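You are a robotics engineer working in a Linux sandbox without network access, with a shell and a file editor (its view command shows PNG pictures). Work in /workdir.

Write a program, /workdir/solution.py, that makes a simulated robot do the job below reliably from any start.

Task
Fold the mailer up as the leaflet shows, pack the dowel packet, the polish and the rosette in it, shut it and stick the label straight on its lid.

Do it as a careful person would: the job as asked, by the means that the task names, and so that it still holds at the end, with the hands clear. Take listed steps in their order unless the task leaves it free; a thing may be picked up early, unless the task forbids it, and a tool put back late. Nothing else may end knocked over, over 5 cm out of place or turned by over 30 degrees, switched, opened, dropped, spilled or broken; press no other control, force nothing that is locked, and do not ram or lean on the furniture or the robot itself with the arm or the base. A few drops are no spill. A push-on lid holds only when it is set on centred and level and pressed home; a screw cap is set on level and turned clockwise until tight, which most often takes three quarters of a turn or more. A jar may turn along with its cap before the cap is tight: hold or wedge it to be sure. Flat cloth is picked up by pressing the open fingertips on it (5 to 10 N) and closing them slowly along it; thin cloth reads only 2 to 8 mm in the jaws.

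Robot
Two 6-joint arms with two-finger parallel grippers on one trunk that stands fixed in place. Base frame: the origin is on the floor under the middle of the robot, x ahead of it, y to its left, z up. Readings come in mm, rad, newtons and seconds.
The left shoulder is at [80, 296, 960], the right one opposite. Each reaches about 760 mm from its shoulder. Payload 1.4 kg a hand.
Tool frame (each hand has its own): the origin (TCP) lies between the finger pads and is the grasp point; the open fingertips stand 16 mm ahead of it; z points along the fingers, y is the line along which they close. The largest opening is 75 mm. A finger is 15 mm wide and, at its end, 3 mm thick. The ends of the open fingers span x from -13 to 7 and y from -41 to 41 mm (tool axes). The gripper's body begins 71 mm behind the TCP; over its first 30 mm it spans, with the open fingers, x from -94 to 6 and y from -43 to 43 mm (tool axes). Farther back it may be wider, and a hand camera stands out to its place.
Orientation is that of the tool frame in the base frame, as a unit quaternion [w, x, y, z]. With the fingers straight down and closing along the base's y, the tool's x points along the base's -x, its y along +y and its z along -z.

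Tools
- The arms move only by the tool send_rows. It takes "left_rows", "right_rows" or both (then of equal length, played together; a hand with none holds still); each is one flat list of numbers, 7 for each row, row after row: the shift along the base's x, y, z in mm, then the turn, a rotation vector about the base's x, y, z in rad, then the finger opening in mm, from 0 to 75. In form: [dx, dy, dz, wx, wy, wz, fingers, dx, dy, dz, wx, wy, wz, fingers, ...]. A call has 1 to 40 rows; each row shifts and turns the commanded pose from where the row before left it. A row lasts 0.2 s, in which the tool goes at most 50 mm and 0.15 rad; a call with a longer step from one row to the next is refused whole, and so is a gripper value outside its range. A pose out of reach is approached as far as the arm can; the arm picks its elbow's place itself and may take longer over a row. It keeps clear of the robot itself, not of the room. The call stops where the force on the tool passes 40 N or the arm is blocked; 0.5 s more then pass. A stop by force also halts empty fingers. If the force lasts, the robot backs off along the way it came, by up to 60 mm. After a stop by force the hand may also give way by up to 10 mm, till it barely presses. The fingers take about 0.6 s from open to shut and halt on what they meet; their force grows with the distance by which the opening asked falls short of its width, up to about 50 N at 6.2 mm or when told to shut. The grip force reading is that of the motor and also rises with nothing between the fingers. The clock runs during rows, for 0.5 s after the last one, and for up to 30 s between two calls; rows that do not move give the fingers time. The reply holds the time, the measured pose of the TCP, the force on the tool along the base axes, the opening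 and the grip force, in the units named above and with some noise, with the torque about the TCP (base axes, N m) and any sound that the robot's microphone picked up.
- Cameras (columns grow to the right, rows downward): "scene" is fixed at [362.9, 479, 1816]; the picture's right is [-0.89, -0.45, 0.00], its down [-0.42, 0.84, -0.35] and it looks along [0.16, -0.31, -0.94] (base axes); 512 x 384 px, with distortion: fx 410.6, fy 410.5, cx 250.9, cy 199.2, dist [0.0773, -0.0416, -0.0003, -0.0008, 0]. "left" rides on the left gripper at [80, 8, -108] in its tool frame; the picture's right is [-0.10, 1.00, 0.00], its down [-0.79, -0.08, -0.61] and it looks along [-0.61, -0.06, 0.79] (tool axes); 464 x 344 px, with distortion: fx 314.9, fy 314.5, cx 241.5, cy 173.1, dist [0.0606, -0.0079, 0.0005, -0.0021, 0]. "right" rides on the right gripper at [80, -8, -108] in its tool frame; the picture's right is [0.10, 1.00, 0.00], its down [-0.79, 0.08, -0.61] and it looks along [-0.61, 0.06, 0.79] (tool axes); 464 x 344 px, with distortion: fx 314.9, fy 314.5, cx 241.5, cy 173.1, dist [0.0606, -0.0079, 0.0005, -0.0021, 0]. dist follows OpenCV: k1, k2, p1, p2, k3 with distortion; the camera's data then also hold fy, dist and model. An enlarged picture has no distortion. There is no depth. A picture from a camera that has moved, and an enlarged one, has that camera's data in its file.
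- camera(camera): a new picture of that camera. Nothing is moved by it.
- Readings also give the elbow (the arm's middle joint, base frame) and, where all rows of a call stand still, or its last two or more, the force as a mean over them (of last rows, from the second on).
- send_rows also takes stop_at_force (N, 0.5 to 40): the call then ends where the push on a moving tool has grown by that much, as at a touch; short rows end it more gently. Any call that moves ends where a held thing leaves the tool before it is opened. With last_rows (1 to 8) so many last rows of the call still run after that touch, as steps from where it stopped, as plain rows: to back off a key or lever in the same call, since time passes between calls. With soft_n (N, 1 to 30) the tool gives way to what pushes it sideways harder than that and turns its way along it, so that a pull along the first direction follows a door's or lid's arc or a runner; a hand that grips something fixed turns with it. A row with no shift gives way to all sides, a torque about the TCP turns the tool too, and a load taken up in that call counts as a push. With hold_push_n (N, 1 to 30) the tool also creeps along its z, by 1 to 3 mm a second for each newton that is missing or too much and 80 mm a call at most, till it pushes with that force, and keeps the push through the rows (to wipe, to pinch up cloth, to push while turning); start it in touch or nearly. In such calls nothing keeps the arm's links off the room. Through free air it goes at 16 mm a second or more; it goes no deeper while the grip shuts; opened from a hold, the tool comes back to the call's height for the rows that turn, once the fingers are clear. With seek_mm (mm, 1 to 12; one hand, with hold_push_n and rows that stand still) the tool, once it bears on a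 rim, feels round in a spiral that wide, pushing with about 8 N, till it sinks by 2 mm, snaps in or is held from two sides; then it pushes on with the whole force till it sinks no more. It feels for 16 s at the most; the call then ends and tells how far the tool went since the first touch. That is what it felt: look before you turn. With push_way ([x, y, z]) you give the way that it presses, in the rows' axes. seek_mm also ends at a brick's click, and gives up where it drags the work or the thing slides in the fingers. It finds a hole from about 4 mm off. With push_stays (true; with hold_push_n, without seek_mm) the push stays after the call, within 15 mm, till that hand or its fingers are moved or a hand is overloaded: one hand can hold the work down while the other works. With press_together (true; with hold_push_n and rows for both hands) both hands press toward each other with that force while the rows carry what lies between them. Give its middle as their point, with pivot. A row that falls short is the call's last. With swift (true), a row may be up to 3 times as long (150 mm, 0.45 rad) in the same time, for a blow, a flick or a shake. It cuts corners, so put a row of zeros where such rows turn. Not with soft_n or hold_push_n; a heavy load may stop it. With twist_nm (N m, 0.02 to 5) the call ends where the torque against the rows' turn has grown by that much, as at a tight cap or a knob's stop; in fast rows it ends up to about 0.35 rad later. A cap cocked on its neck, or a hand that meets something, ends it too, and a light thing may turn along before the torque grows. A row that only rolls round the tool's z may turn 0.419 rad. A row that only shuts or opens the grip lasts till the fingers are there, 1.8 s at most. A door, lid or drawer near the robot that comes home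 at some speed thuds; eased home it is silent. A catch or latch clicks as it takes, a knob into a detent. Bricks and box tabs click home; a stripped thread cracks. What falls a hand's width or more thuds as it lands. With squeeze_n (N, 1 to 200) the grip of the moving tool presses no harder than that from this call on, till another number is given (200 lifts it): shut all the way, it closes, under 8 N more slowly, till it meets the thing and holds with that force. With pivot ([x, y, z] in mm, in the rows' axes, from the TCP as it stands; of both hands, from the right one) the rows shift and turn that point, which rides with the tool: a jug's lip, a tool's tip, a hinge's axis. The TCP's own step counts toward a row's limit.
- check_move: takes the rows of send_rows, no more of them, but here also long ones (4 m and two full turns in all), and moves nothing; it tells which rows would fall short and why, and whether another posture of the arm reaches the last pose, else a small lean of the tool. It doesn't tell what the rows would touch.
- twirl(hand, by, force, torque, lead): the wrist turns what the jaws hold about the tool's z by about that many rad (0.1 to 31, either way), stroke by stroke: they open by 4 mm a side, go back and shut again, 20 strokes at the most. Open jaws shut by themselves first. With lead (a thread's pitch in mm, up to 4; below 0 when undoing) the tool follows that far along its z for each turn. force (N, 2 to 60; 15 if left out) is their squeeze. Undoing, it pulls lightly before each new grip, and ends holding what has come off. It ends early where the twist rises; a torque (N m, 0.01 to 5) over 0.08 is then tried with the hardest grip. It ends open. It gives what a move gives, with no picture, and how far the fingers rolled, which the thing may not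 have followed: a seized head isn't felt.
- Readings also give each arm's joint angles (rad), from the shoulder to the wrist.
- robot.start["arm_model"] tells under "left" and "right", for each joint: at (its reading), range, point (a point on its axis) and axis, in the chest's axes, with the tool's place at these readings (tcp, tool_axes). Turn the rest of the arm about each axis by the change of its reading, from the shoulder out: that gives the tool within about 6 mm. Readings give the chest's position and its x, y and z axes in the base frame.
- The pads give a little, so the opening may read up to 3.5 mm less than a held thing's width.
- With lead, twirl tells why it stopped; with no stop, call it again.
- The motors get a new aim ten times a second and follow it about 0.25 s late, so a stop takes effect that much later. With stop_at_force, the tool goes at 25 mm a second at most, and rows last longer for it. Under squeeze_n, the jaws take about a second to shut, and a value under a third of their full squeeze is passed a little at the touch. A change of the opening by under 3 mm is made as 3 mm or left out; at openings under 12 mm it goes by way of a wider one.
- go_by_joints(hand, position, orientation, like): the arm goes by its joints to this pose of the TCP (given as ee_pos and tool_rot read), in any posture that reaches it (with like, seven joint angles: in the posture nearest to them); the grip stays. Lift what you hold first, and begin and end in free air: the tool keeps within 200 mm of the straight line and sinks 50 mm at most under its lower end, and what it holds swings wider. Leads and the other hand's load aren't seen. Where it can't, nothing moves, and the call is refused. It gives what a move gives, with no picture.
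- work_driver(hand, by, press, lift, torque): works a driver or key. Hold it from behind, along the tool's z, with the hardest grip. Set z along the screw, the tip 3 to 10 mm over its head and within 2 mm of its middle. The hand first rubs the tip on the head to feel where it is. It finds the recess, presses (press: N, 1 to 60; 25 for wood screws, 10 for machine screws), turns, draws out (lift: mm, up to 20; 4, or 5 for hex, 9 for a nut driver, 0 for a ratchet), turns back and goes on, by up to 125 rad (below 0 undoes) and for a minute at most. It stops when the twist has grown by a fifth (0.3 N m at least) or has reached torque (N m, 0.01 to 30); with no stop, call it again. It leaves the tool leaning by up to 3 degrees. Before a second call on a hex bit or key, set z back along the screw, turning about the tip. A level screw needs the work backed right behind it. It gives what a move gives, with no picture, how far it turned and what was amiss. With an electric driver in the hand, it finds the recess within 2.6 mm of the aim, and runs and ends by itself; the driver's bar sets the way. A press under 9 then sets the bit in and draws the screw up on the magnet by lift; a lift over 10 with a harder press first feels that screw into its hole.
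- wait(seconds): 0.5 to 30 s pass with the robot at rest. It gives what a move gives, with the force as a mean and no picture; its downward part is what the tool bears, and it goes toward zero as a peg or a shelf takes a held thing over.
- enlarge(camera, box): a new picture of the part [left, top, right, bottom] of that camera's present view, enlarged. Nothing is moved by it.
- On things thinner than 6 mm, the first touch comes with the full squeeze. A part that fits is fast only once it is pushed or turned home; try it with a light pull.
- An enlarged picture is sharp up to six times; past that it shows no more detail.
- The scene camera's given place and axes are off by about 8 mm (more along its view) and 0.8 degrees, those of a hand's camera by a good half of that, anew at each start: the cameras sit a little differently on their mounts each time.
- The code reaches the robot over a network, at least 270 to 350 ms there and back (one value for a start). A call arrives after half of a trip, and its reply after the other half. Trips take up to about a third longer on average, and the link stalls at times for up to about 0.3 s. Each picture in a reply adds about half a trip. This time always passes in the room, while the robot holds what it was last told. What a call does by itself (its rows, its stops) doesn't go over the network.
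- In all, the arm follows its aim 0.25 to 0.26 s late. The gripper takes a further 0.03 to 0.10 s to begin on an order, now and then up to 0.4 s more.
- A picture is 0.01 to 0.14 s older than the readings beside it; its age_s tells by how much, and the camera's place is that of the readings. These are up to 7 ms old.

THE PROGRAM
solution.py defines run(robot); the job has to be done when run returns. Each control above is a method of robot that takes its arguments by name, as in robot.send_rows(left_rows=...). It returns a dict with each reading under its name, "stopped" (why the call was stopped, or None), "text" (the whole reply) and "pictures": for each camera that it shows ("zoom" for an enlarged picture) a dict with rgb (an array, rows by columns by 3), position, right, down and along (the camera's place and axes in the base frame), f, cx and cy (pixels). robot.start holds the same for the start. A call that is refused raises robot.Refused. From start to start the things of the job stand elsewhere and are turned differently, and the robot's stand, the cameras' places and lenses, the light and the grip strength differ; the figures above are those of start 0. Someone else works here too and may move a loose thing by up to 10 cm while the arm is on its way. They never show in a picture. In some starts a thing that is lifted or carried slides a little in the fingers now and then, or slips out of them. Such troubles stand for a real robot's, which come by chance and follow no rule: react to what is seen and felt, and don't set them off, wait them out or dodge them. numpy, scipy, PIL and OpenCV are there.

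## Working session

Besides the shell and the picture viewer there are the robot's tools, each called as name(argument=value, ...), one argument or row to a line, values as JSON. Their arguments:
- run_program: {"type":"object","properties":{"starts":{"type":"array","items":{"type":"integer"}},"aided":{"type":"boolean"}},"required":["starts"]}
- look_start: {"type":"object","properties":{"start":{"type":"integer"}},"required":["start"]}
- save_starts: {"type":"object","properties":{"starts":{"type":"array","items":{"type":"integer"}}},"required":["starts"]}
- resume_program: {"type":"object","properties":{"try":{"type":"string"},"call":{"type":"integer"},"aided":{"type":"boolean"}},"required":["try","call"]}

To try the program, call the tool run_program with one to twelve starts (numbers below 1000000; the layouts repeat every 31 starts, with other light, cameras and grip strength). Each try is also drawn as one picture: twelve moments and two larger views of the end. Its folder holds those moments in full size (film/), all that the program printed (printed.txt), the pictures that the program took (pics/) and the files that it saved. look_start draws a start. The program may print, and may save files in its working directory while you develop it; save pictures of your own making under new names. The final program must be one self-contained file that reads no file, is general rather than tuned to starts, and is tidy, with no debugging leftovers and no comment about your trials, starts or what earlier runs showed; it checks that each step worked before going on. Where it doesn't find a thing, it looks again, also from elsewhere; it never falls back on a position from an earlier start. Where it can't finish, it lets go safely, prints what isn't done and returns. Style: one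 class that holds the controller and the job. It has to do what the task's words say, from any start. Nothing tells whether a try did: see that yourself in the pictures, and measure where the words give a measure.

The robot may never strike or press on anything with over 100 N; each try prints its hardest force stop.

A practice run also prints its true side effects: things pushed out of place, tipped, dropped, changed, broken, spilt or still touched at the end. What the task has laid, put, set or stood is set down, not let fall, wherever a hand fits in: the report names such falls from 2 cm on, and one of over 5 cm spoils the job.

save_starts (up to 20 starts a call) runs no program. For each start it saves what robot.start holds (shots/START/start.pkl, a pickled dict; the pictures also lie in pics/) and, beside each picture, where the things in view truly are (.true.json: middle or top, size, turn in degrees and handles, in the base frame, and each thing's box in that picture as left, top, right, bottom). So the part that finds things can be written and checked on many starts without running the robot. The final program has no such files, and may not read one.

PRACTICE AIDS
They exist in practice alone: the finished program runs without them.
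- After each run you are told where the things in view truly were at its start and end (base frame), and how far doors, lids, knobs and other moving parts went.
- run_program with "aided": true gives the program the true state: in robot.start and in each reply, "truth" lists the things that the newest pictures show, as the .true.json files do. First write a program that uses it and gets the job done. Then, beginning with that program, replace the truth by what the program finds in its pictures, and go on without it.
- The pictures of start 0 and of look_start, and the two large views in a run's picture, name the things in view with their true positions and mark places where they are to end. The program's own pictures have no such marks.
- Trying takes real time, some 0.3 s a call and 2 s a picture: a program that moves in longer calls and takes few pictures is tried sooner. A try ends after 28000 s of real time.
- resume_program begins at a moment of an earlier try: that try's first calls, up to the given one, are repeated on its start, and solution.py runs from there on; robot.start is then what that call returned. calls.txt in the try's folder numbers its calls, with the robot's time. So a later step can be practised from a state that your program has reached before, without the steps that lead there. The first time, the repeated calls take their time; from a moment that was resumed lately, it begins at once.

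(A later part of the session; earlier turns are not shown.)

```bash
cd /workdir/dev; cat src/70_do.py src/80_job.py
```

```text
    # ---------------------------------------------------------------- working on the card

    def at(self, tip, R=None, opening=None, force=None, **_):
        """A stop for a move, from its values in the box's frame."""
        M, origin = box_frame(self.place)
        pushes = force is not None and force.any()
        return origin + M @ tip, None if R is None else M @ R, opening, M @ force if pushes else None

    def tip(self, hand):
        M, origin = box_frame(self.place)
        return (self.pose(hand)[0] - origin) @ M

    def touch_down(self, hand, tip):
        """Lower the fingers till they bear on what lies at about this place; tells how much higher they are."""
        self.move(hand, self.at(tip + 8 * Z), step=12, exact=3)
        self.move(hand, self.at(tip + 3 * Z), exact=1.2)
        self.move(hand, self.at(tip, force=-3 * Z), self.at(tip, force=-5 * Z))
        self.st(hand, "touch")
        return (self.tip(hand)[2] - tip[2]) * Z

    def take_hold(self, hand, hold, force):
        """Press the mailer down with a force or, with none, clamp its wall."""
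        tip = hold[0]["tip"]
        self.go(hand, *self.at(**hold[1])[:3])
        self.refine(hand)
        if not force:
            self.move(hand, self.at(tip), step=12, exact=1.5)
            self.move(hand, (None, None, 0), rest=2, squeeze_n=200)
            if self.width(hand) < 0.8:
                raise Failure(f"the {hand} hand missed the wall")
            return
        self.move(hand, self.at(tip + 5 * Z), step=12, exact=2.5)
        press = [self.at(tip, force=-share * force * Z) for share in (0, 0.3, 0.6, 1)]
        if self.move(hand, *press, step=6)["stopped"]:
            raise Failure(f"the {hand} hand cannot hold the mailer down")

    def let_go(self, hand, hold):
        if hold[0]["opening"] == CLAMP:
            self.move(hand, (None, None, CLAMP), rest=1)
        self.move(hand, self.at(hold[0]["tip"] + 4 * Z), self.at(**hold[1]), step=12)

    def follow(self, hand, way, most=3.0):
        """Go along a way stop by stop, adding up to so much to the planned push; tells how many stops were reached."""
        extra = 0 * Z
        for i, s in enumerate(way):
            for again in (True, False):
                stopped = self.move(hand, self.at(**{**s, "force": s["force"] + extra}), step=12)["stopped"]
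                self.st(hand, f"{[round(a) for a in s['folds'].values()]} plan {s['force'].round(1)} extra {extra.round(1)}")
                self.watch()
                lag = s["tip"] - self.tip(hand)
                if stopped or np.linalg.norm(lag) > (26 if again else 17):
                    return i
                J = box_frame(self.place)[0].T @ self.true_pose(hand, self.aim[hand])[2][:3]
                extra = extra + 0.7 * np.linalg.solve(J / STIFFNESS @ J.T + 0.3 * np.eye(3), lag)
                extra *= min(1, most / (np.linalg.norm(extra) + 1e-9))
                if np.linalg.norm(lag) < 12 and s is not way[-1]:
                    break
        return len(way)

    def swing(self, hand, way):
        self.move(hand, self.at(**way[1]), step=12, exact=1.5)
        reached = self.follow(hand, way[2:])
        self.peek()
        self.retrace(hand, way[:reached + 3])

    def retrace(self, hand, way):
        """Go back along a way, so that the card springs back gently."""
        self.move(hand, *(self.at(**{**s, "force": None}) for s in way[-2::-1]), step=25)

    def crease(self, hand, way):
        self.move(hand, self.at(**way[1]), step=12, exact=1.5)
        reached = self.follow(hand, way[2:-2])
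        if reached < len(way) - 7:
            return self.retrace(hand, way[:reached + 3])
        self.move(hand, *(self.at(**s) for s in way[-2:]), step=10)
        self.peek()

    def roll(self, hand, way):
        """The jaws rise as they close on the double wall, so that its tab clears the base, and pinch it till it clicks."""
        self.move(hand, self.at(**way[1]), step=12, exact=1.5)
        reached, clicks = self.follow(hand, way[2:7]), self.clicks
        reached += self.follow(hand, way[7:-4]) if reached == 5 else 0
        if reached < len(way) - 7:
            return self.retrace(hand, way[:reached + 3])
        self.move(hand, *(self.at(**s) for s in way[-4:-1]), step=2.5, rest=1, squeeze_n=20)
        for pinch in range(3):
            self.move(hand, (None, None, 0), rest=4, squeeze_n=20)
            self.st(hand, "pinched")
            self.peek()
            self.move(hand, self.at(self.tip(hand), force=-4 * Z), rest=2, step=3, squeeze_n=8)
            self.move(hand, self.at(self.tip(hand)), (None, None, 15), step=1.5, rest=2)
            self.st(hand, "eased")
            self.peek()
            if self.clicks > clicks:
                break
            self.move(hand, self.at(self.tip(hand) + 5 * Z, None, 18), step=3)
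        self.move(hand, (None, None, way[-1]["opening"]), self.at(**way[-1]), step=8, squeeze_n=200)

    def scoop(self, hand, way):
        lift = self.touch_down(hand, way[1]["tip"])
        way = [{**s, "tip": s["tip"] + lift} for s in way]
        self.move(hand, self.at(way[2]["tip"], force=1.3 * way[2]["force"] - 3 * Z), step=3, rest=2)
        self.st(hand, "loaded")
        self.move(hand, *(self.at(**s) for s in way[2:]), step=5, rest=2)
        self.st(hand, "up")
        self.peek()
        self.move(hand, self.at(way[-1]["tip"]), self.at(way[-1]["tip"] - 25 * unit(way[2]["force"])), step=8)

    def lift_by_notch(self, hand, way):
        tip = way[1]["tip"] + self.touch_down(hand, way[1]["tip"])
        self.look(hand, (170, 110, 310, 215))
        self.move(hand, self.at(tip, None, way[2]["opening"], vec(0, 1.5, -4)), step=3, rest=2)
        self.st(hand, "spread")
        self.look(hand, (170, 110, 310, 215))
        lift = (self.tip(hand)[2] - way[1]["tip"][2]) * Z
        way = [{**s, "tip": s["tip"] + lift} for s in way]
        self.follow(hand, way[3:])
        self.look(hand, (170, 110, 310, 215))
        self.peek()
        self.move(hand, *(self.at(**{**s, "force": None}) for s in way[-2:4:-1]))
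        self.move(hand, (None, None, 0), rest=1)
        self.move(hand, self.at(self.tip(hand) + vec(0, -25, 25)))

    def shut(self, hand, way):
        """Guide the tuck in, then press the lid home."""
        self.move(hand, self.at(**way[1]), step=12, exact=1.5)
        reached, clicks = self.follow(hand, way[2:-1]), self.clicks
        for force in (5, 10, 18) if reached == len(way) - 3 else ():
            self.move(hand, self.at(way[-2]["tip"], force=-force * Z), step=4, rest=2)
            self.st(hand, "pressed")
            self.peek()
            if self.clicks > clicks:
                break
        self.move(hand, self.at(self.tip(hand), None, 70), self.at(self.tip(hand) + 50 * Z), step=8)

    def fetch(self, name, grip):
        """Take a thing off the table with the right hand; tells whether it is held."""
        thing, (length, width, _) = self.things[name], THINGS[name]
        tip, R = grip_pose(thing["middle"] * [1, 1, 0] + TABLE * Z, *grip)
        self.go("right", tip + 70 * Z, R, 75)
        self.move("right", (tip + 25 * Z,), exact=2)
        self.move("right", (tip,), step=8, exact=2)
        self.st("right", "round it")
        landed = self.pose("right")[0][2] - tip[2] > 6
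        if not landed:
            self.move("right", (None, None, 0), rest=3, squeeze_n=15)
            self.st("right", "gripped")
        self.move("right", (tip + 70 * Z,), step=10)
        return self.holding(name)

    def holding(self, name):
        return any(size and -6 < self.width("right") - size < 5 for size in THINGS[name][:2])

    def set_down(self, name, plan):
        """Carry a thing into the tray and let go of it; tells whether it got there."""
        way, (x, y, *_, yaw) = plan["way"], plan["settings"][1:]
        self.go("right", *self.at(**way[0])[:2], load=28)
        self.refine("right")
        self.move("right", self.at(way[1]["tip"]), exact=1.5)
        if not self.holding(name):
            return False
        self.move("right", *(self.at(s["tip"]) for s in way[2:]), step=8, exact=2)
        self.st("right", "down")
        self.peek()
        self.move("right", (None, None, self.width("right") + 9), rest=2)
        self.move("right", *(self.at(s["tip"]) for s in way[-2::-1]), step=8)
        self.packed[name] = block((x, y), THINGS[name], yaw) + (CARD - TABLE) * Z
        return True

    def carry_out(self, plan, action):
        """One hand holds the card, if need be, while the other works."""
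        hand, hold = plan["hand"], plan.get("hold")
        self.note("plan", hand, plan["settings"], plan["score"], *((hold[0]["tip"], hold[0]["R"][:, 2], hold[0]["R"][:, 1], hold[0]["opening"], plan["press"]) if hold else ()))
        self.park(*SIDES)
        if hold:
            self.take_hold(OTHER[hand], hold, plan["press"])
            self.st(OTHER[hand], "hold")
        self.go(hand, *self.at(**plan["way"][0])[:3])
        self.refine(hand)
        action(hand, plan["way"])
        self.park(hand)
        if hold:
            self.let_go(OTHER[hand], hold)

    def slide(self, hand, grip, path):
        """Take the mailer by a handle and slide it through a row of places."""
        def pose(place):
            return self.handle_pose(hand, grip, *box_frame(place))

        self.park(OTHER[hand])
        tip, R = pose(self.place)
        pressed, spread = grip["R"] is None, 0 < grip["opening"] < 20
        free, held = (0, grip["opening"]) if spread else (grip["opening"], 0)
        self.go(hand, tip - 45 * R[:, 2], R, free)
        self.refine(hand)
        path = uniform_filter1d(np.r_[[self.place], path[1:], path[-1:]], 3, axis=0, mode="nearest")
        self.move(hand, pose(self.place), step=12, exact=None if pressed else 1.2)
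        self.move(hand, (*pose(self.place), held, -6 * Z if pressed else None), rest=1)
        self.st(hand, "taken")
        for first in range(1, len(path), 4):
            if spread and self.width(hand) > held - 0.6 or not spread and not pressed and self.width(hand) < 0.8:
                break
            stops = []
            for place in path[first:first + 4]:
                ahead = unit(pose(place)[0] - pose(self.place)[0] + 1e-6)
                stops.append((*pose(place), held, 3 * ahead - 6 * Z if pressed else None))
                self.place = place
            self.move(hand, *stops, step=10)
            self.st(hand, "slid")
        tip, R = self.pose(hand)
        self.place = self.place + (tip - pose(self.place)[0]) * [1, 1, 0]
        self.move(hand, (tip, None, free), rest=1)
        self.move(hand, (tip - 35 * R[:, 2],))

    # ---------------------------------------------------------------- the job

    def look_round(self):
        """Find the table, the label, the things to pack and all else that is in the way."""
        pic = self.look()
        self.find_table(pic)
        found = self.find_label(pic)
        if found:
            self.note_label(found)
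        self.things = self.find_things(pic)
        self.find_clutter(pic)

    def get_ready(self):
        """Find all things, and calibrate both arms and all cameras on the flat blank."""
        self.park(*SIDES)
        self.place = self.find_blank(self.look())
        if self.place is None:
            raise Failure("the blank cannot be found")
        M, origin = box_frame(self.place)
        pic = self.zoom(origin + M @ BALANCE, 640)
        self.place = self.fit_edges([pic], (20, 14, 9, 6, 3, 2), (15, 5))["place"]
        self.note("sight", self.sight(pic), self.place)
        self.look_round()
        for hand in SIDES:
            self.note("survey", hand, *self.survey(hand), hand in self.apex)
            self.park(hand)
        self.look_round()
        self.check()

    def next_folds(self, angles, best):
        """The folds that may come next: their names, their works, their actions, and what should or may come of them."""
        def end_height(name):
            face, reach, _ = ROWS[name]
            R, t = panel_frames(angles)[face]
            return (R @ ((PANELS[name]["hinge"] + reach * PANELS[name]["out"]) * [1, 1, 0]) + t)[2]

        def swing(name, top):
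            return fold(f"raise the {name}", partial(self.swing_work, angles, name, top), self.swing, {name: sprung(top)})

        def side_fold(side):
            outer, bend = f"{side} outer wall", bend_of(angles, side)
            if bend >= 55:
                return fold(f"roll the {outer}", partial(self.roll_work, angles, side), self.roll,
                            side_wall(side, 89, 179), side_wall(side, 48, 115))
            if end_height(outer) < 7 and angles[outer] < 45:
                return fold(f"lift the {outer}", partial(self.scoop_work, angles, outer), self.scoop, {outer: 12})
            return fold(f"crease the {outer}", partial(self.crease_work, angles, side), self.crease,
                        side_wall(side, 18, 73), side_wall(side, 48, 20))

        if end_height("front wall") < 5.5:
            return [fold("lift the front wall", partial(self.notch_work, angles), self.lift_by_notch, {"front wall": 15})]
        if best["front wall"] < 33:
            return [swing("front wall", 88)]
        if end_height("back wall") < 8:
            return [fold("lift the lid", partial(self.scoop_work, angles, "back wall"), self.scoop, {"back wall": 0, "lid": 7})]
        if best["back wall"] < 82:
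            return [swing("back wall", 158)]
        if best["front wall"] < 81:
            return [swing("front wall", 166)]
        sides = [side for side in SIDES if not locked(angles, side)]
        ears = [fold(f"turn in the {ear}", partial(self.flap_work, angles, ear, 158), self.swing, {ear: 92, PANELS[ear]["parent"]: 68})
                for ear in (f"{side} {end} ear" for side in sides for end in ("back", "front")) if angles[ear] < 72]
        walls = [fold(name, partial(self.upright_work, angles, wall), self.swing, {wall: 82})
                 for wall, least in (("back wall", 73), ("front wall", 76)) for name in [f"set the {wall} upright"]
                 if angles[wall] < least - 2 * self.tries[name] and len(sides) == 2]
        straight = [side for side in sides if bend_of(angles, side) < 55]
        return ears or walls or [side_fold(side) for side in straight or sides]

    def next_flaps(self, angles, best):
        """The folds that may come next on the lid."""
        if angles["lid"] + angles["back wall"] > 176:
            return []
        if angles["tuck"] < 68:
            return [fold("fold the tuck", partial(self.tuck_work, angles, 160), self.swing, {"tuck": 94})]
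        wings = [fold(f"fold the {wing}", partial(self.flap_work, angles, wing, 168), self.swing, {wing: 97})
                 for wing in (f"{side} wing" for side in SIDES) if angles[wing] < 88]
        return wings or [fold("shut the lid", partial(self.shut_work, angles), self.shut,
                              {"lid": 90, "tuck": 90, "back wall": 90}, {"lid": 40})]

    def relocate(self, works):
        """Slide the mailer to where the first of these pieces of work can be done, and as many more as can be."""
        places, costs, first_leg = self.routes()
        best = self.best_place(works, places, costs)
        if best is None:
            raise Failure("there is no place at which the hands reach the mailer")
        target = places[best]
        for _ in range(6):
            offsets = np.c_[places[:, :2] - target[:2], 3 * wrap(places[:, 2] - target[2])]
            leg = first_leg(np.linalg.norm(offsets, axis=1).argmin())
            self.note("target", target, leg and (leg[0], len(leg[2]), leg[2][-1]))
            if leg is None:
                return
            self.slide(*leg)
            self.check()
            if np.linalg.norm(np.r_[self.place[:2] - target[:2], 3 * wrap(self.place[2] - target[2])]) < 30:
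                return
            places, costs, first_leg = self.routes()

    def outlook(self, next_folds, count=6):
        """The works of the folds ahead, if each comes out as it should."""
        angles, best, works = self.angles, self.best, []
        while len(works) < count and (folds := next_folds(angles, best)):
            works.append(folds[0][1]())
            angles = {**angles, **folds[0][3][0]}
            best = {name: max(best[name], angle) for name, angle in angles.items()}
        return works

    def fold_once(self, next_folds):
        """Make one of the next folds, or slide the mailer to where that can be done; tells whether any was left."""
        self.best = {name: max(self.best[name], angle) for name, angle in self.angles.items()}
        folds = next_folds(self.angles, self.best)
        for name, lay_out, action, outcomes in folds:
            plan = self.choose(lay_out(), self.place)
            self.note("fold", name, plan and plan["score"])
            if plan and plan["score"] > -12 - 10 * self.tries["slide"]:
                self.tries[name] += 1
                self.tries["slide"] = 0
                self.carry_out(plan, action)
                self.mark("done")
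                self.check(*outcomes)
                self.mark(name)
                return True
        if folds:
            self.tries["slide"] += 1
            self.relocate(self.outlook(next_folds))
            self.mark("relocated")
        return bool(folds)

    def locate(self, name):
        """Find a thing on the table from above, and then more exactly with the right hand's camera."""
        self.park(*SIDES)
        for width in (330, 1000):
            found = self.find_things(self.zoom(self.things[name]["middle"], width)).get(name)
            if found:
                self.things[name] = found
                break
        self.note("from above", name, found and (found["middle"].round(1), found["yaw"], found["match"]))
        self.map_room()
        for spread in (10, 60, 120):
            q, _, Rs = self.views("right", self.things[name]["middle"], spread, (220, 320))
            self.travel("right", q[np.argmin(4 * Rs[:, 2, 2] + np.abs(q - self.aim["right"]).max(1))], 75)
            found = self.find_things(self.look("right")).get(name)
            self.note("from near", name, found and (found["middle"].round(1), found["yaw"], found["match"]), self.truth.get(name))
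            if found:
                self.things[name] = found
                return self.map_room()
        raise Failure(f"the {name} cannot be found")

    def pack(self, name):
        for _ in range(7):
            self.locate(name)
            plan = self.choose(self.pack_work(self.angles, name), self.place)
            self.note("pack", name, plan and (plan["score"], plan["settings"]))
            if plan is None:
                self.relocate([self.pack_work(self.angles, other) for other in THINGS if other not in self.packed])
                self.mark("relocated")
                continue
            held, thing = self.fetch(name, plan["settings"][5]), self.things.pop(name)
            self.map_room()
            if held and self.set_down(name, plan):
                return self.check()
            self.things[name] = thing
        raise Failure(f"the {name} could not be packed")
```

```bash
cd /workdir/dev; cat src/30_vision.py src/40_find.py
```

```text
    # ---------------------------------------------------------------- pictures

    def camera_pose(self, hand, q, fix=None):
        fix = self.fix[hand] if fix is None else fix
        tip, R, _ = self.true_pose(hand, q, fix)
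        place, axes = self.mount[hand]
        return tip + R @ (place + fix[12:15] - TIP), R @ axes @ exp(fix[15:18])

    def scene_pose(self, fix=None):
        fix = self.scene_fix if fix is None else fix
        return self.lens["scene"]["position"] + fix[:3], camera_axes(self.lens["scene"]) @ exp(fix[3:])

    def look(self, hand=None, box=None):
        """A picture of a hand's camera or the scene's, with its calibrated pose and the parts that the robot hides."""
        name = hand or "scene"
        if box is None:
            pic = self.call("camera", camera=name)["pictures"][name]
        else:
            pic = self.call("enlarge", camera=name, box=[int(v) for v in box])["pictures"]["zoom"]
        pic["hand"], pic["q"] = hand, hand and self.links(hand)
        pic["at"], pic["R"] = self.camera_pose(hand, pic["q"]) if hand else self.scene_pose()
        pic["hidden"], pic["doubt"] = self.robot_mask(pic), (2.5, 0.008) if hand else (0.1, 1e-4)
        rgb = cv2.GaussianBlur(pic["rgb"].astype(np.float32), (0, 0), 0.7)
        pic["warmth"], pic["light"] = 1.25 * rgb[..., 0] - rgb[..., 2], 100 * np.log(rgb.mean(2) + 20)
        return pic

    def zoom(self, point, width):
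        """An enlarged scene picture that spans about this many mm round a point."""
        lens, (at, R) = self.lens["scene"], self.scene_pose()
        size = np.array(lens["rgb"].shape[1::-1])
        half = size * np.clip(width * lens["f"] / np.linalg.norm(point - at) / size[0], 1 / 6, 1) / 2
        middle = np.clip(pixel((point - at) @ R, lens), half, size - half)
        return self.look(box=[*(middle - half), *(middle + half)])

    def robot_mask(self, pic):
        mask, own = np.zeros(pic["rgb"].shape[:2], np.uint8), pic["hand"]
        if own:
            fix, (place, axes) = self.fix[own], self.mount[own]
            profile = [(-8, 3, 17), (-28, 7, -11), (-53, 19, -41), (-92, 27, -58), (-92, 27, -65)]
            for s, pair in product((1, -1), zip(profile, profile[1:])):
                corners = [(x, s * (self.width(own) / 2 + y), z) for back, thick, z in pair
                           for x in (6, back) for y in (0, thick)]
                uv = pixel((corners - place - fix[12:15]) @ axes @ exp(fix[15:18]), pic)
                cv2.fillConvexPoly(mask, cv2.convexHull(uv.astype(np.int32)), 1)
            mask[int(pic["cy"] + 0.37 * pic["f"]):] = 1
            mask = cv2.dilate(mask, disc(7 if own in self.apex else 15))
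        for hand in SIDES.keys() - {own}:
            d = (self.balls(hand, self.links(hand), self.width(hand)) - pic["at"]) @ pic["R"]
            for point, radius in zip(d, RADII + 6):
                if point[2] > 0.5 * np.linalg.norm(point):
                    size = pic["f"] * radius * np.linalg.norm(point) / point[2] ** 2
                    cv2.circle(mask, tuple(int(v) for v in pixel(point, pic)), int(size), 1, -1)
        return mask

    def outline(self, pic, eye, R, frames):
        """The card's edges in view: panels, points, pixels, ways along and out in the picture, and their kinds."""
        axes, shifts = (np.array(part)[OWNER] for part in zip(*frames.values()))
        P, N = np.einsum("nij,nj->ni", axes, RIM) + shifts, np.einsum("nij,nj->ni", axes, OUTWARD)
        sight = unit(eye - P)
        face = axes[..., 2] * np.sign(dot(sight, axes[..., 2]))[:, None]
        depth, cut_face = (P - eye) @ R[:, 2], CUT * np.maximum(dot(sight, N), 0)
        fluted = (np.abs(OUTWARD[:, 1]) > 0.75) & (CARD * cut_face * pic["f"] > 1.5 * depth)
        P = P + CARD / 2 * face * np.where(fluted, 0, np.where(cut_face > 0, -1, 1))[:, None]
        uv = pixel((P - eye) @ R, pic)
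        k = np.flatnonzero((depth > 30) & (sample(pic["hidden"], uv, 1) == 0) & (CUT | (dot(sight, face) > 0.12)))
        first, far = cast(eye, P[k] - 0.5 * N[k] - eye, frames)
        k = k[(first == OWNER[k]) | ((far - 1) * depth[k] > -2)]
        d, uv, face, N = (P[k] - eye) @ R, uv[k], face[k], N[k]
        along = pixel(d + cross(N, face) @ R, pic) - uv
        out = unit(along[:, ::-1] * [1, -1] + 1e-9)
        beyond = np.where((dot(sight[k], face) > 0.2)[:, None], N, -face)
        out *= np.sign(dot(pixel(d + beyond @ R, pic) - uv, out))[:, None]
        behind, far = cast(eye, rays(uv + out * 1.3 * pic["f"] / d[:, 2:], {**pic, "R": R}), frames)
        gap = far - np.linalg.norm(d, axis=1)
        slant = np.abs(dot(face, np.array([axes[:, 2] for axes, _ in frames.values()])[behind]))
        kind = np.where(fluted[k], FLUTES, np.where(behind < 0, BARE, SHADE))
        seen = (kind != SHADE) | (behind != OWNER[k]) & ((gap > 10) | CUT[k] & (gap > -4) & (slant < 0.9))
        return dict(panel=OWNER[k][seen], point=P[k][seen], uv=uv[seen], along=along[seen], out=out[seen], kind=kind[seen])

    @staticmethod
    def evidence(pic, edges, reach):
        """How clearly the picture shows each edge at offsets across its expected place; 1 is just enough."""
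        offsets = np.arange(-reach - 1, reach + 1.01, 0.5)
        across = edges["uv"][:, None] + offsets[:, None] * edges["out"][:, None]
        bare, shade, flutes = (edges["kind"] == kind for kind in (BARE, SHADE, FLUTES))
        found = np.zeros((len(across), len(offsets) - 4))
        warmth, light = sample(pic["warmth"], across[bare], np.nan), sample(pic["light"], across[shade], np.nan)
        found[bare], found[shade] = (warmth[:, :-4] - warmth[:, 4:]) / 10, np.abs(light[:, :-4] - light[:, 4:]) / 6
        along = np.arange(-4.5, 4.6, 1.5)[:, None, None, None] * edges["along"][flutes, None]
        light = sample(pic["light"], across[flutes] + along, np.nan)
        ripple = np.nan_to_num(np.sqrt(np.mean(np.diff(light, 2, axis=0) ** 2, 0)))
        found[flutes] = uniform_filter1d(ripple, 5, axis=1)[:, 2:-2] / 6
        return offsets[2:-2], np.nan_to_num(found) * (sample(pic["hidden"], across[:, 2:-2], 1) == 0)

    def fit_edges(self, pics, reaches, shift=(0, 0), hinges=None, start=None):
        """Fit the mailer's place, some folds and the cameras' poses to pictures, each within its spread."""
        hinges, start = hinges or {}, start or dict(place=self.place, angles=self.angles)
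        n = 3 + len(hinges)
        spread = np.r_[shift[0], shift[0], shift[1], list(hinges.values()),
                       np.repeat([pic["doubt"] for pic in pics], 3)] + 1e-6
        x = np.zeros(len(spread))
        x[n:n + len(start.get("mounts", ()))] = start.get("mounts", ())

        def state():
            M, origin = box_frame(start["place"] + x[:3])
            folds = {name: start["angles"][name] + a for name, a in zip(hinges, x[3:])}
            return start["place"] + x[:3], {**start["angles"], **folds}, [
                ((pic["at"] + pic["R"] @ own[:3] - origin) @ M, M.T @ pic["R"] @ exp(own[3:]))
                for pic, own in zip(pics, x[n:].reshape(-1, 6))]

        for reach in reaches:
            (place, angles, cameras), rows = state(), []
            frames = panel_frames(angles)
            for i, (pic, (eye, R)) in enumerate(zip(pics, cameras)):
                edges = self.outline(pic, eye, R, frames)
                offsets, clear = self.evidence(pic, edges, reach)
                j = np.argmax(np.minimum(clear, 3 + clear / 4) * np.exp(-0.5 * (offsets / reach) ** 2), 1)
                j = j.clip(1, len(offsets) - 2)
                a, b, c = (clear[np.arange(len(j)), j + step] for step in (-1, 0, 1))
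                offset = offsets[j] + 0.5 * np.clip(0.5 * (a - c) / np.minimum(a - 2 * b + c, -1e-3), -1, 1)
                P, d = edges["point"], (edges["point"] - eye) @ R
                moves = [*(box_frame(place)[0][:2] @ R), np.radians(cross(Z, P)) @ R]
                for name in hinges:
                    axes, t = frames[name]
                    swing = cross(axes @ PANELS[name]["axis"], P - axes @ PANELS[name]["hinge"] - t)
                    moves.append(np.radians(swing) @ R * RIDES[name][edges["panel"], None])
                moves += [-axis for axis in (X, Y, Z)] + [-cross(axis, d) for axis in (X, Y, Z)]
                J = np.zeros((len(P), len(x)))
                J[:, np.r_[:n, n + 6 * i:n + 6 * i + 6]] = np.stack(
                    [dot(pixel(d + 1e-5 * move, pic) - edges["uv"], edges["out"]) / 1e-5 for move in moves], 1)
                weight = (b > 1) * np.where(edges["kind"] == SHADE, 0.08, 0.25)
                rows.append((J, offset, weight, np.maximum(1.2, 0.8 * pic["f"] / d[:, 2]), edges["panel"], b))
            J, offset, weight, leeway, panel, clear = (np.concatenate(part) for part in zip(*rows))
            change = np.zeros(len(x))
            for _ in range(6):
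                w = weight / (1 + ((offset - J @ change) / max(0.5, reach / 5)) ** 2) / max(0.5, reach / 3) ** 2
                H = J.T @ (J * w[:, None])
                change = np.linalg.solve(H + np.diag(spread ** -2), J.T @ (w * offset) - x * spread ** -2)
            x += change
        place, angles, cameras = state()
        return dict(place=place, angles=angles, cameras=cameras, mounts=x[n:], H=H, panel=panel,
                    spread=dict(zip(hinges, np.sqrt(np.diag(np.linalg.inv(H + np.diag(spread ** -2))))[3:])),
                    hit=np.clip(clear - 0.5, 0, 1) * (np.abs(offset - J @ change) < leeway))

    # ---------------------------------------------------------------- calibration

    def sight(self, pic):
        """Add a picture of the flat blank to the calibration's data."""
        fit = self.fit_edges([{**pic, "doubt": (20, 0.08)}], (30, 20, 12, 8, 5, 3, 2, 2))
        if fit["hit"].sum() < max(50, (0.7 if pic["hand"] else 0.4) * len(fit["hit"])):
            return False
        slack, (eye, R) = np.repeat((0.5, 0.002) if pic["hand"] else (0.1, 1e-4), 3), fit["cameras"][0]
        spread = np.linalg.inv(fit["H"][3:, 3:] + np.diag(np.repeat((1e-3, 10.0), 3))) + np.diag(slack ** 2)
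        self.sightings.append(dict(hand=pic["hand"], q=pic["q"], eye=eye, R=R,
                                   weight=np.linalg.cholesky(np.linalg.inv(spread)).T))
        return True

    def find_apexes(self, hand, pics):
        """The two fingertips' pixels, from pictures in which card lies behind them."""
        image = np.max([pic["warmth"] for pic in pics], 0)
        place, axes = self.mount[hand]
        found = []
        for s in (1, -1):
            point = vec(4, s * (self.width(hand) / 2 + 1.3), 16)
            u, v = pixel((point - place) @ axes, self.lens[hand]).astype(int)
            patch = cv2.resize(image[v - 30:v + 40, u - 30:u + 30], None, fx=4, fy=4, interpolation=cv2.INTER_CUBIC)
            dark = (patch < np.percentile(patch, [3, 60]).mean()).astype(np.uint8)
            _, labels, stats, _ = cv2.connectedComponentsWithStats(dark)
            ys, xs = np.nonzero(labels == 1 + np.argmax(stats[1:, cv2.CC_STAT_AREA]))
            top = ys < ys.min() + 10
            if ys.min() == 0 or np.ptp(xs[top]) > 50:
                return
            found.append((point, vec(u - 30 + (xs[top].mean() + 0.5) / 4 - 0.5, v - 30 + ys.min() / 4 - 0.5)))
        self.apex[hand] = found

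    def calibrate(self):
        """Fit both arms' errors, the cameras' mounts and the blank's place to all sightings."""
        n = len(ARM_ERRORS)
        scale = np.r_[ARM_ERRORS, ARM_ERRORS, [9.0] * 3, [0.012] * 3, 100, 100, 30]
        usual = np.r_[ARM_USUAL, ARM_USUAL, np.zeros(6), self.place]

        def split(y):
            x = usual + y * scale
            return {"left": x[:n], "right": x[n:2 * n]}, x[2 * n:-3], x[-3:]

        def misfit(y):
            fixes, scene_fix, place = split(y)
            (M, origin), out = box_frame(place), [y]
            for s in self.sightings:
                at, R = self.camera_pose(s["hand"], s["q"], fixes[s["hand"]]) if s["hand"] else self.scene_pose(scene_fix)
                e = s["weight"] @ np.r_[((at - origin) @ M - s["eye"]) @ s["R"], log(s["R"].T @ M.T @ R)]
                out.append(e / (1 + e @ e / 30) ** 0.25)
            for hand, found in self.apex.items():
                for point, uv in found:
                    d = (point - self.mount[hand][0] - fixes[hand][12:15]) @ self.mount[hand][1] @ exp(fixes[hand][15:18])
                    out.append((pixel(d, self.lens[hand]) - uv) / 0.4)
            return np.concatenate(out)

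        start = (np.r_[self.fix["left"], self.fix["right"], self.scene_fix, self.place] - usual) / scale
        fit = least_squares(misfit, start, max_nfev=8, xtol=1e-3, ftol=1e-3)
        self.fix, self.scene_fix, self.place = split(fit.x)
        return fit.cost

    def views(self, hand, target, spread, distances, count=4000):
        """Random postures whose camera looks at about a point: joint angles, camera places and axes."""
        place, axes = self.mount[hand]
        Rs = leaning(self.rng, 55, count)
        gaze = Rs @ axes @ unit(vec(0, -0.22, 1))
        eyes = target + self.rng.uniform(-spread, spread, (count, 3)) * [1, 1, 0]
        eyes -= gaze * self.rng.uniform(*distances, (count, 1))
        q, slack = self.solve(hand, eyes - Rs @ (place - TIP), Rs)
        k = np.flatnonzero((slack > 0.2) & (gaze[:, 2] < -0.5))
        k = k[self.gaps(self.balls(hand, q[k], self.grip[hand]), *self.surroundings(hand)).min(1) > 35]
        return q[k], eyes[k], Rs[k] @ axes

    def in_view(self, hand, points, eyes, Rs):
        """Which points fall into the part of the picture that is free of the fingers, for each of the views."""
        lens = self.lens[hand]
        d = (points - eyes[:, None]) @ Rs
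        uv = pixel(d, lens)
        return (d[..., 2] > 60) & (uv > 10).all(-1) & (uv < (2 * lens["cx"] - 20, 1.1 * lens["cy"])).all(-1)

    def survey(self, hand, count=10):
        """Photograph the flat blank from varied postures of this hand, and calibrate."""
        M, origin = box_frame(self.place)
        rim = np.concatenate([panel["rim"][::3] for panel in PANELS.values()]) @ M.T + origin
        q, eyes, Rs = self.views(hand, origin + M @ BALANCE, 90, (230, 400))
        seen = self.in_view(hand, rim, eyes, Rs) & (np.linalg.norm(rim - eyes[:, None], axis=-1) < 480)
        shares = seen.mean(1) * (Rs[:, 2, 2] < -0.6)
        k = np.flatnonzero(shares > min(0.3, 0.5 * shares.max()))[:8 * count]
        if len(k) < count:
            raise Failure(f"the {hand} camera cannot see the blank")
        q, scale, chosen = q[k], vec(2, 2, 1, 1, 1, 0.6), [np.argmax(shares[k])]
        while len(chosen) < count:
            chosen.append(np.argmax(cdist(q * scale, q[chosen] * scale).min(1)))
        pics, good = [], 0
        while chosen:
            nearest = min(chosen, key=lambda i: np.abs(q[i] - self.aim[hand]).max()) if pics else chosen[0]
            chosen.remove(nearest)
            self.travel(hand, q[nearest], 75)
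            pics.append(self.look(hand))
            good += self.sight(pics[-1])
            if len(pics) in (1, 3):
                self.calibrate()
        self.find_apexes(hand, pics)
        cost = self.calibrate()
        return good, cost

    # ---------------------------------------------------------------- finding things

    def tints(self, pic):
        """How much lighter, redder and yellower than the table each pixel is."""
        tone = np.log(cv2.GaussianBlur(pic["rgb"].astype(np.float32), (0, 0), 0.7) + 12)
        zone = GRID[::4, ::4]
        zone = zone[(np.abs(zone[..., 0] - max(self.edge, 330) - 170) < 160) & (np.abs(zone[..., 1] - 100) < 500)]
        uv = project(zone, pic)
        u, v = uv[(sample(pic["hidden"], uv, 1) == 0) & ((zone - pic["at"]) @ pic["R"][:, 2] > 50)].astype(int).T
        tones = tone[v, u] if len(u) > 20 else tone[pic["hidden"] == 0]
        r, g, b = np.moveaxis(tone - np.median(tones[tones.mean(1) <= np.percentile(tones.mean(1), 60)], 0), -1, 0)
        return (r + g + b) / 3, r - g, g - b

    def find_blank(self, pic, yaws=range(-180, 180, 4)):
        """The mailer's place, by its shape among all that is coloured like card."""
        _, red, yellow = self.tints(pic)
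        card = np.clip(np.minimum(red / 0.08, yellow / 0.12), 0, 1) - 0.5
        view = sample(card * (pic["hidden"] == 0), project(GRID, pic)).astype(np.float32)
        points, best = card_points(self.angles) - BALANCE, (-1, None)
        sight = (MIDDLE if self.place is None else box_frame(self.place)[1]) - pic["at"]
        for yaw in yaws:
            shape, turned = np.zeros((161, 161), np.uint8), points @ turn(Z, yaw).T
            shape[tuple(np.round(80 + (turned - np.outer(turned[:, 2], sight / sight[2]))[:, :2] / CELL).astype(int).T)] = 1
            shape = cv2.morphologyEx(shape, cv2.MORPH_CLOSE, disc(2))
            kernel = 2.5 * shape - 1.5 * cv2.dilate(shape, disc(5))
            scores = cv2.filter2D(view, -1, kernel / np.abs(kernel).sum(), borderType=cv2.BORDER_CONSTANT)
            if scores.max() > best[0]:
                middle = GRID.reshape(-1, 3)[scores.argmax()] - turn(Z, yaw) @ BALANCE
                best = scores.max(), vec(middle[0], middle[1], yaw)
        return best[1] if best[0] > 0.2 else None

    def card_mask(self, pic):
        M, origin = box_frame(self.place)
        mask = np.zeros(pic["hidden"].shape, np.uint8)
        for name, (R, t) in panel_frames(self.angles).items():
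            points = (PANELS[name]["rim"] @ R.T + t) @ M.T + origin
            points = points[(points - pic["at"]) @ pic["R"][:, 2] > 30]
            if len(points) > 2:
                cv2.fillConvexPoly(mask, hull(project(points, pic)).astype(np.int32), 1)
        return cv2.dilate(mask, disc(int(8 * pic["f"] / np.linalg.norm(origin - pic["at"])) + 1))

    def find_table(self, pic):
        """The table's front edge and its right end: the first long straight steps out from the blank."""
        light, red, yellow = self.tints(pic)
        plain = (np.hypot(red, yellow) < 0.2) & (pic["hidden"] == 0) & (self.card_mask(pic) == 0)
        view = sample(np.where(plain, light, np.nan), project(GRID, pic), np.nan)

        def first_step(rows, start):
            steps = np.ma.masked_invalid(rows[:-3] - rows[3:])
            sizes = np.where(steps.count(1) > 15, np.ma.median(np.abs(steps), 1).filled(0), 0)[:start]
            found = np.flatnonzero(sizes > 0.12)
            low = max(found[-1] - 5, 0) if len(found) else 0
            return low + np.argmax(sizes[low:low + 6]) + 1.5

        M, origin = box_frame(self.place)
        row, column = ((origin + M @ BALANCE - GRID[0, 0])[:2] / CELL).astype(int)
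        front = first_step(view[:, 110:320], row)
        end = first_step(view[int(front) + 5:int(front) + 130].T, column - 60)
        self.edge, self.end = GRID[0, 0, :2] + CELL * vec(front, end)

    def find_label(self, pic):
        """The label's middle and the heading of its free end, where the barcode is; None if it is not in view."""
        light, red, yellow = self.tints(pic)
        paper = (light > 0.55) & (np.hypot(red, yellow) < 0.2) & (pic["hidden"] == 0)
        best = (12, None)
        for contour in blobs(paper):
            points = hull(on_plane(hull(contour), pic, TABLE + FEEDER[2])[:, :2])
            middle, size, yaw = cv2.minAreaRect(points)
            misfit = np.linalg.norm(np.sort(size) - LABEL) + 50 * (1 - cv2.contourArea(points) / (np.prod(size) + 1))
            if misfit < best[0] and middle[0] > self.edge - 30:
                best = misfit, (vec(*middle, TABLE + FEEDER[2]), yaw + 90 * (size[0] < size[1]))
        if best[1] is None:
            return None
        middle, yaw = best[1]
        strip = block(26 * X, (20, 36, 0))[:, :2]
        ends = [sample(light, project(np.c_[strip, 0 * strip[:, 0]] @ turn(Z, a).T + middle, pic)).mean()
                for a in (yaw, yaw + 180)]
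        return middle, wrap(yaw + 180 * np.argmin(ends))

    def find_things(self, pic):
        """The things to pack that lie on the table in this picture, by their colours and outlines."""
        light, red, yellow = self.tints(pic)
        free = (pic["hidden"] == 0) & (self.card_mask(pic) == 0)
        found = {}
        for contour in blobs(((red + yellow > 0.16) | (light > 0.55)) & free):
            seen, inside = hull(contour), filled(light.shape, contour)
            middle = on_plane(np.argwhere(filled(light.shape, seen)).mean(0)[::-1], pic, TABLE + 9.5)
            coloured = inside & (red + yellow > 0.16)
            if not (self.edge < middle[0] < 850 and middle[1] > self.end and coloured.sum() > 0.3 * inside.sum()):
                continue
            hue = np.degrees(np.arctan2(yellow[coloured].mean(), red[coloured].mean()))
            white = (inside & (light > 0.8) & (red + yellow < 0.35)).sum() / inside.sum()
            name = "polish" if hue < 25 else "dowel packet" if hue > 66 or white > 0.15 else "rosette"
            for yaw in range(0, 180, 3) if THINGS[name][1] else [0]:
                points = block(middle, THINGS[name], yaw)
                model = hull(project(points, pic))
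                shared = cv2.intersectConvexConvex(seen, model)[0]
                match = shared / (cv2.contourArea(seen) + cv2.contourArea(model) - shared)
                if match > found.get(name, {}).get("match", 0.6):
                    found[name] = dict(match=match, middle=middle, yaw=yaw, points=points, hue=hue, white=white)
        return found

    def find_clutter(self, pic):
        """Points over all else that stands on the table; what is large may be as tall as its outline allows."""
        light, red, yellow = self.tints(pic)
        known = self.card_mask(pic) | pic["hidden"]
        for points in [thing["points"] for thing in self.things.values()] + [self.feeder] * (len(self.feeder) > 0):
            known |= cv2.dilate(filled(known.shape, hull(project(points, pic))).astype(np.uint8), disc(3))
        mask = (((np.hypot(red, yellow) > 0.15) | (light > 0.5)) & (known == 0)).astype(np.uint8)
        mask = cv2.morphologyEx(cv2.morphologyEx(mask, cv2.MORPH_CLOSE, disc(2)), cv2.MORPH_OPEN, disc(1))
        view = (sample(mask, project(GRID, pic)) > 0) & (GRID[..., 0] > self.edge + 12) & (GRID[..., 1] > self.end + 12)
        points = [np.zeros((0, 3))]
        for contour in blobs(view):
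            column = GRID[::3, ::3][cv2.dilate(filled(view.shape, contour).astype(np.uint8), disc(1))[::3, ::3] > 0]
            points += [column + 10 * Z, column + 25 * Z]
            for z in range(40, 400, 15) if len(column) > 80 else ():
                column = column[sample(cv2.dilate(mask, disc(3)), project(column + z * Z, pic), 1) > 0]
                points.append(column + z * Z)
        self.clutter = np.concatenate(points)
        self.map_room()

    def note_label(self, found):
        self.label = found
        self.feeder = block(found[0] - 43 * turn(Z, found[1]) @ X, FEEDER, found[1])
        self.feeder = np.r_[self.feeder, block(found[0], (*LABEL[::-1], 0), found[1]) + FEEDER[2] * Z]
```

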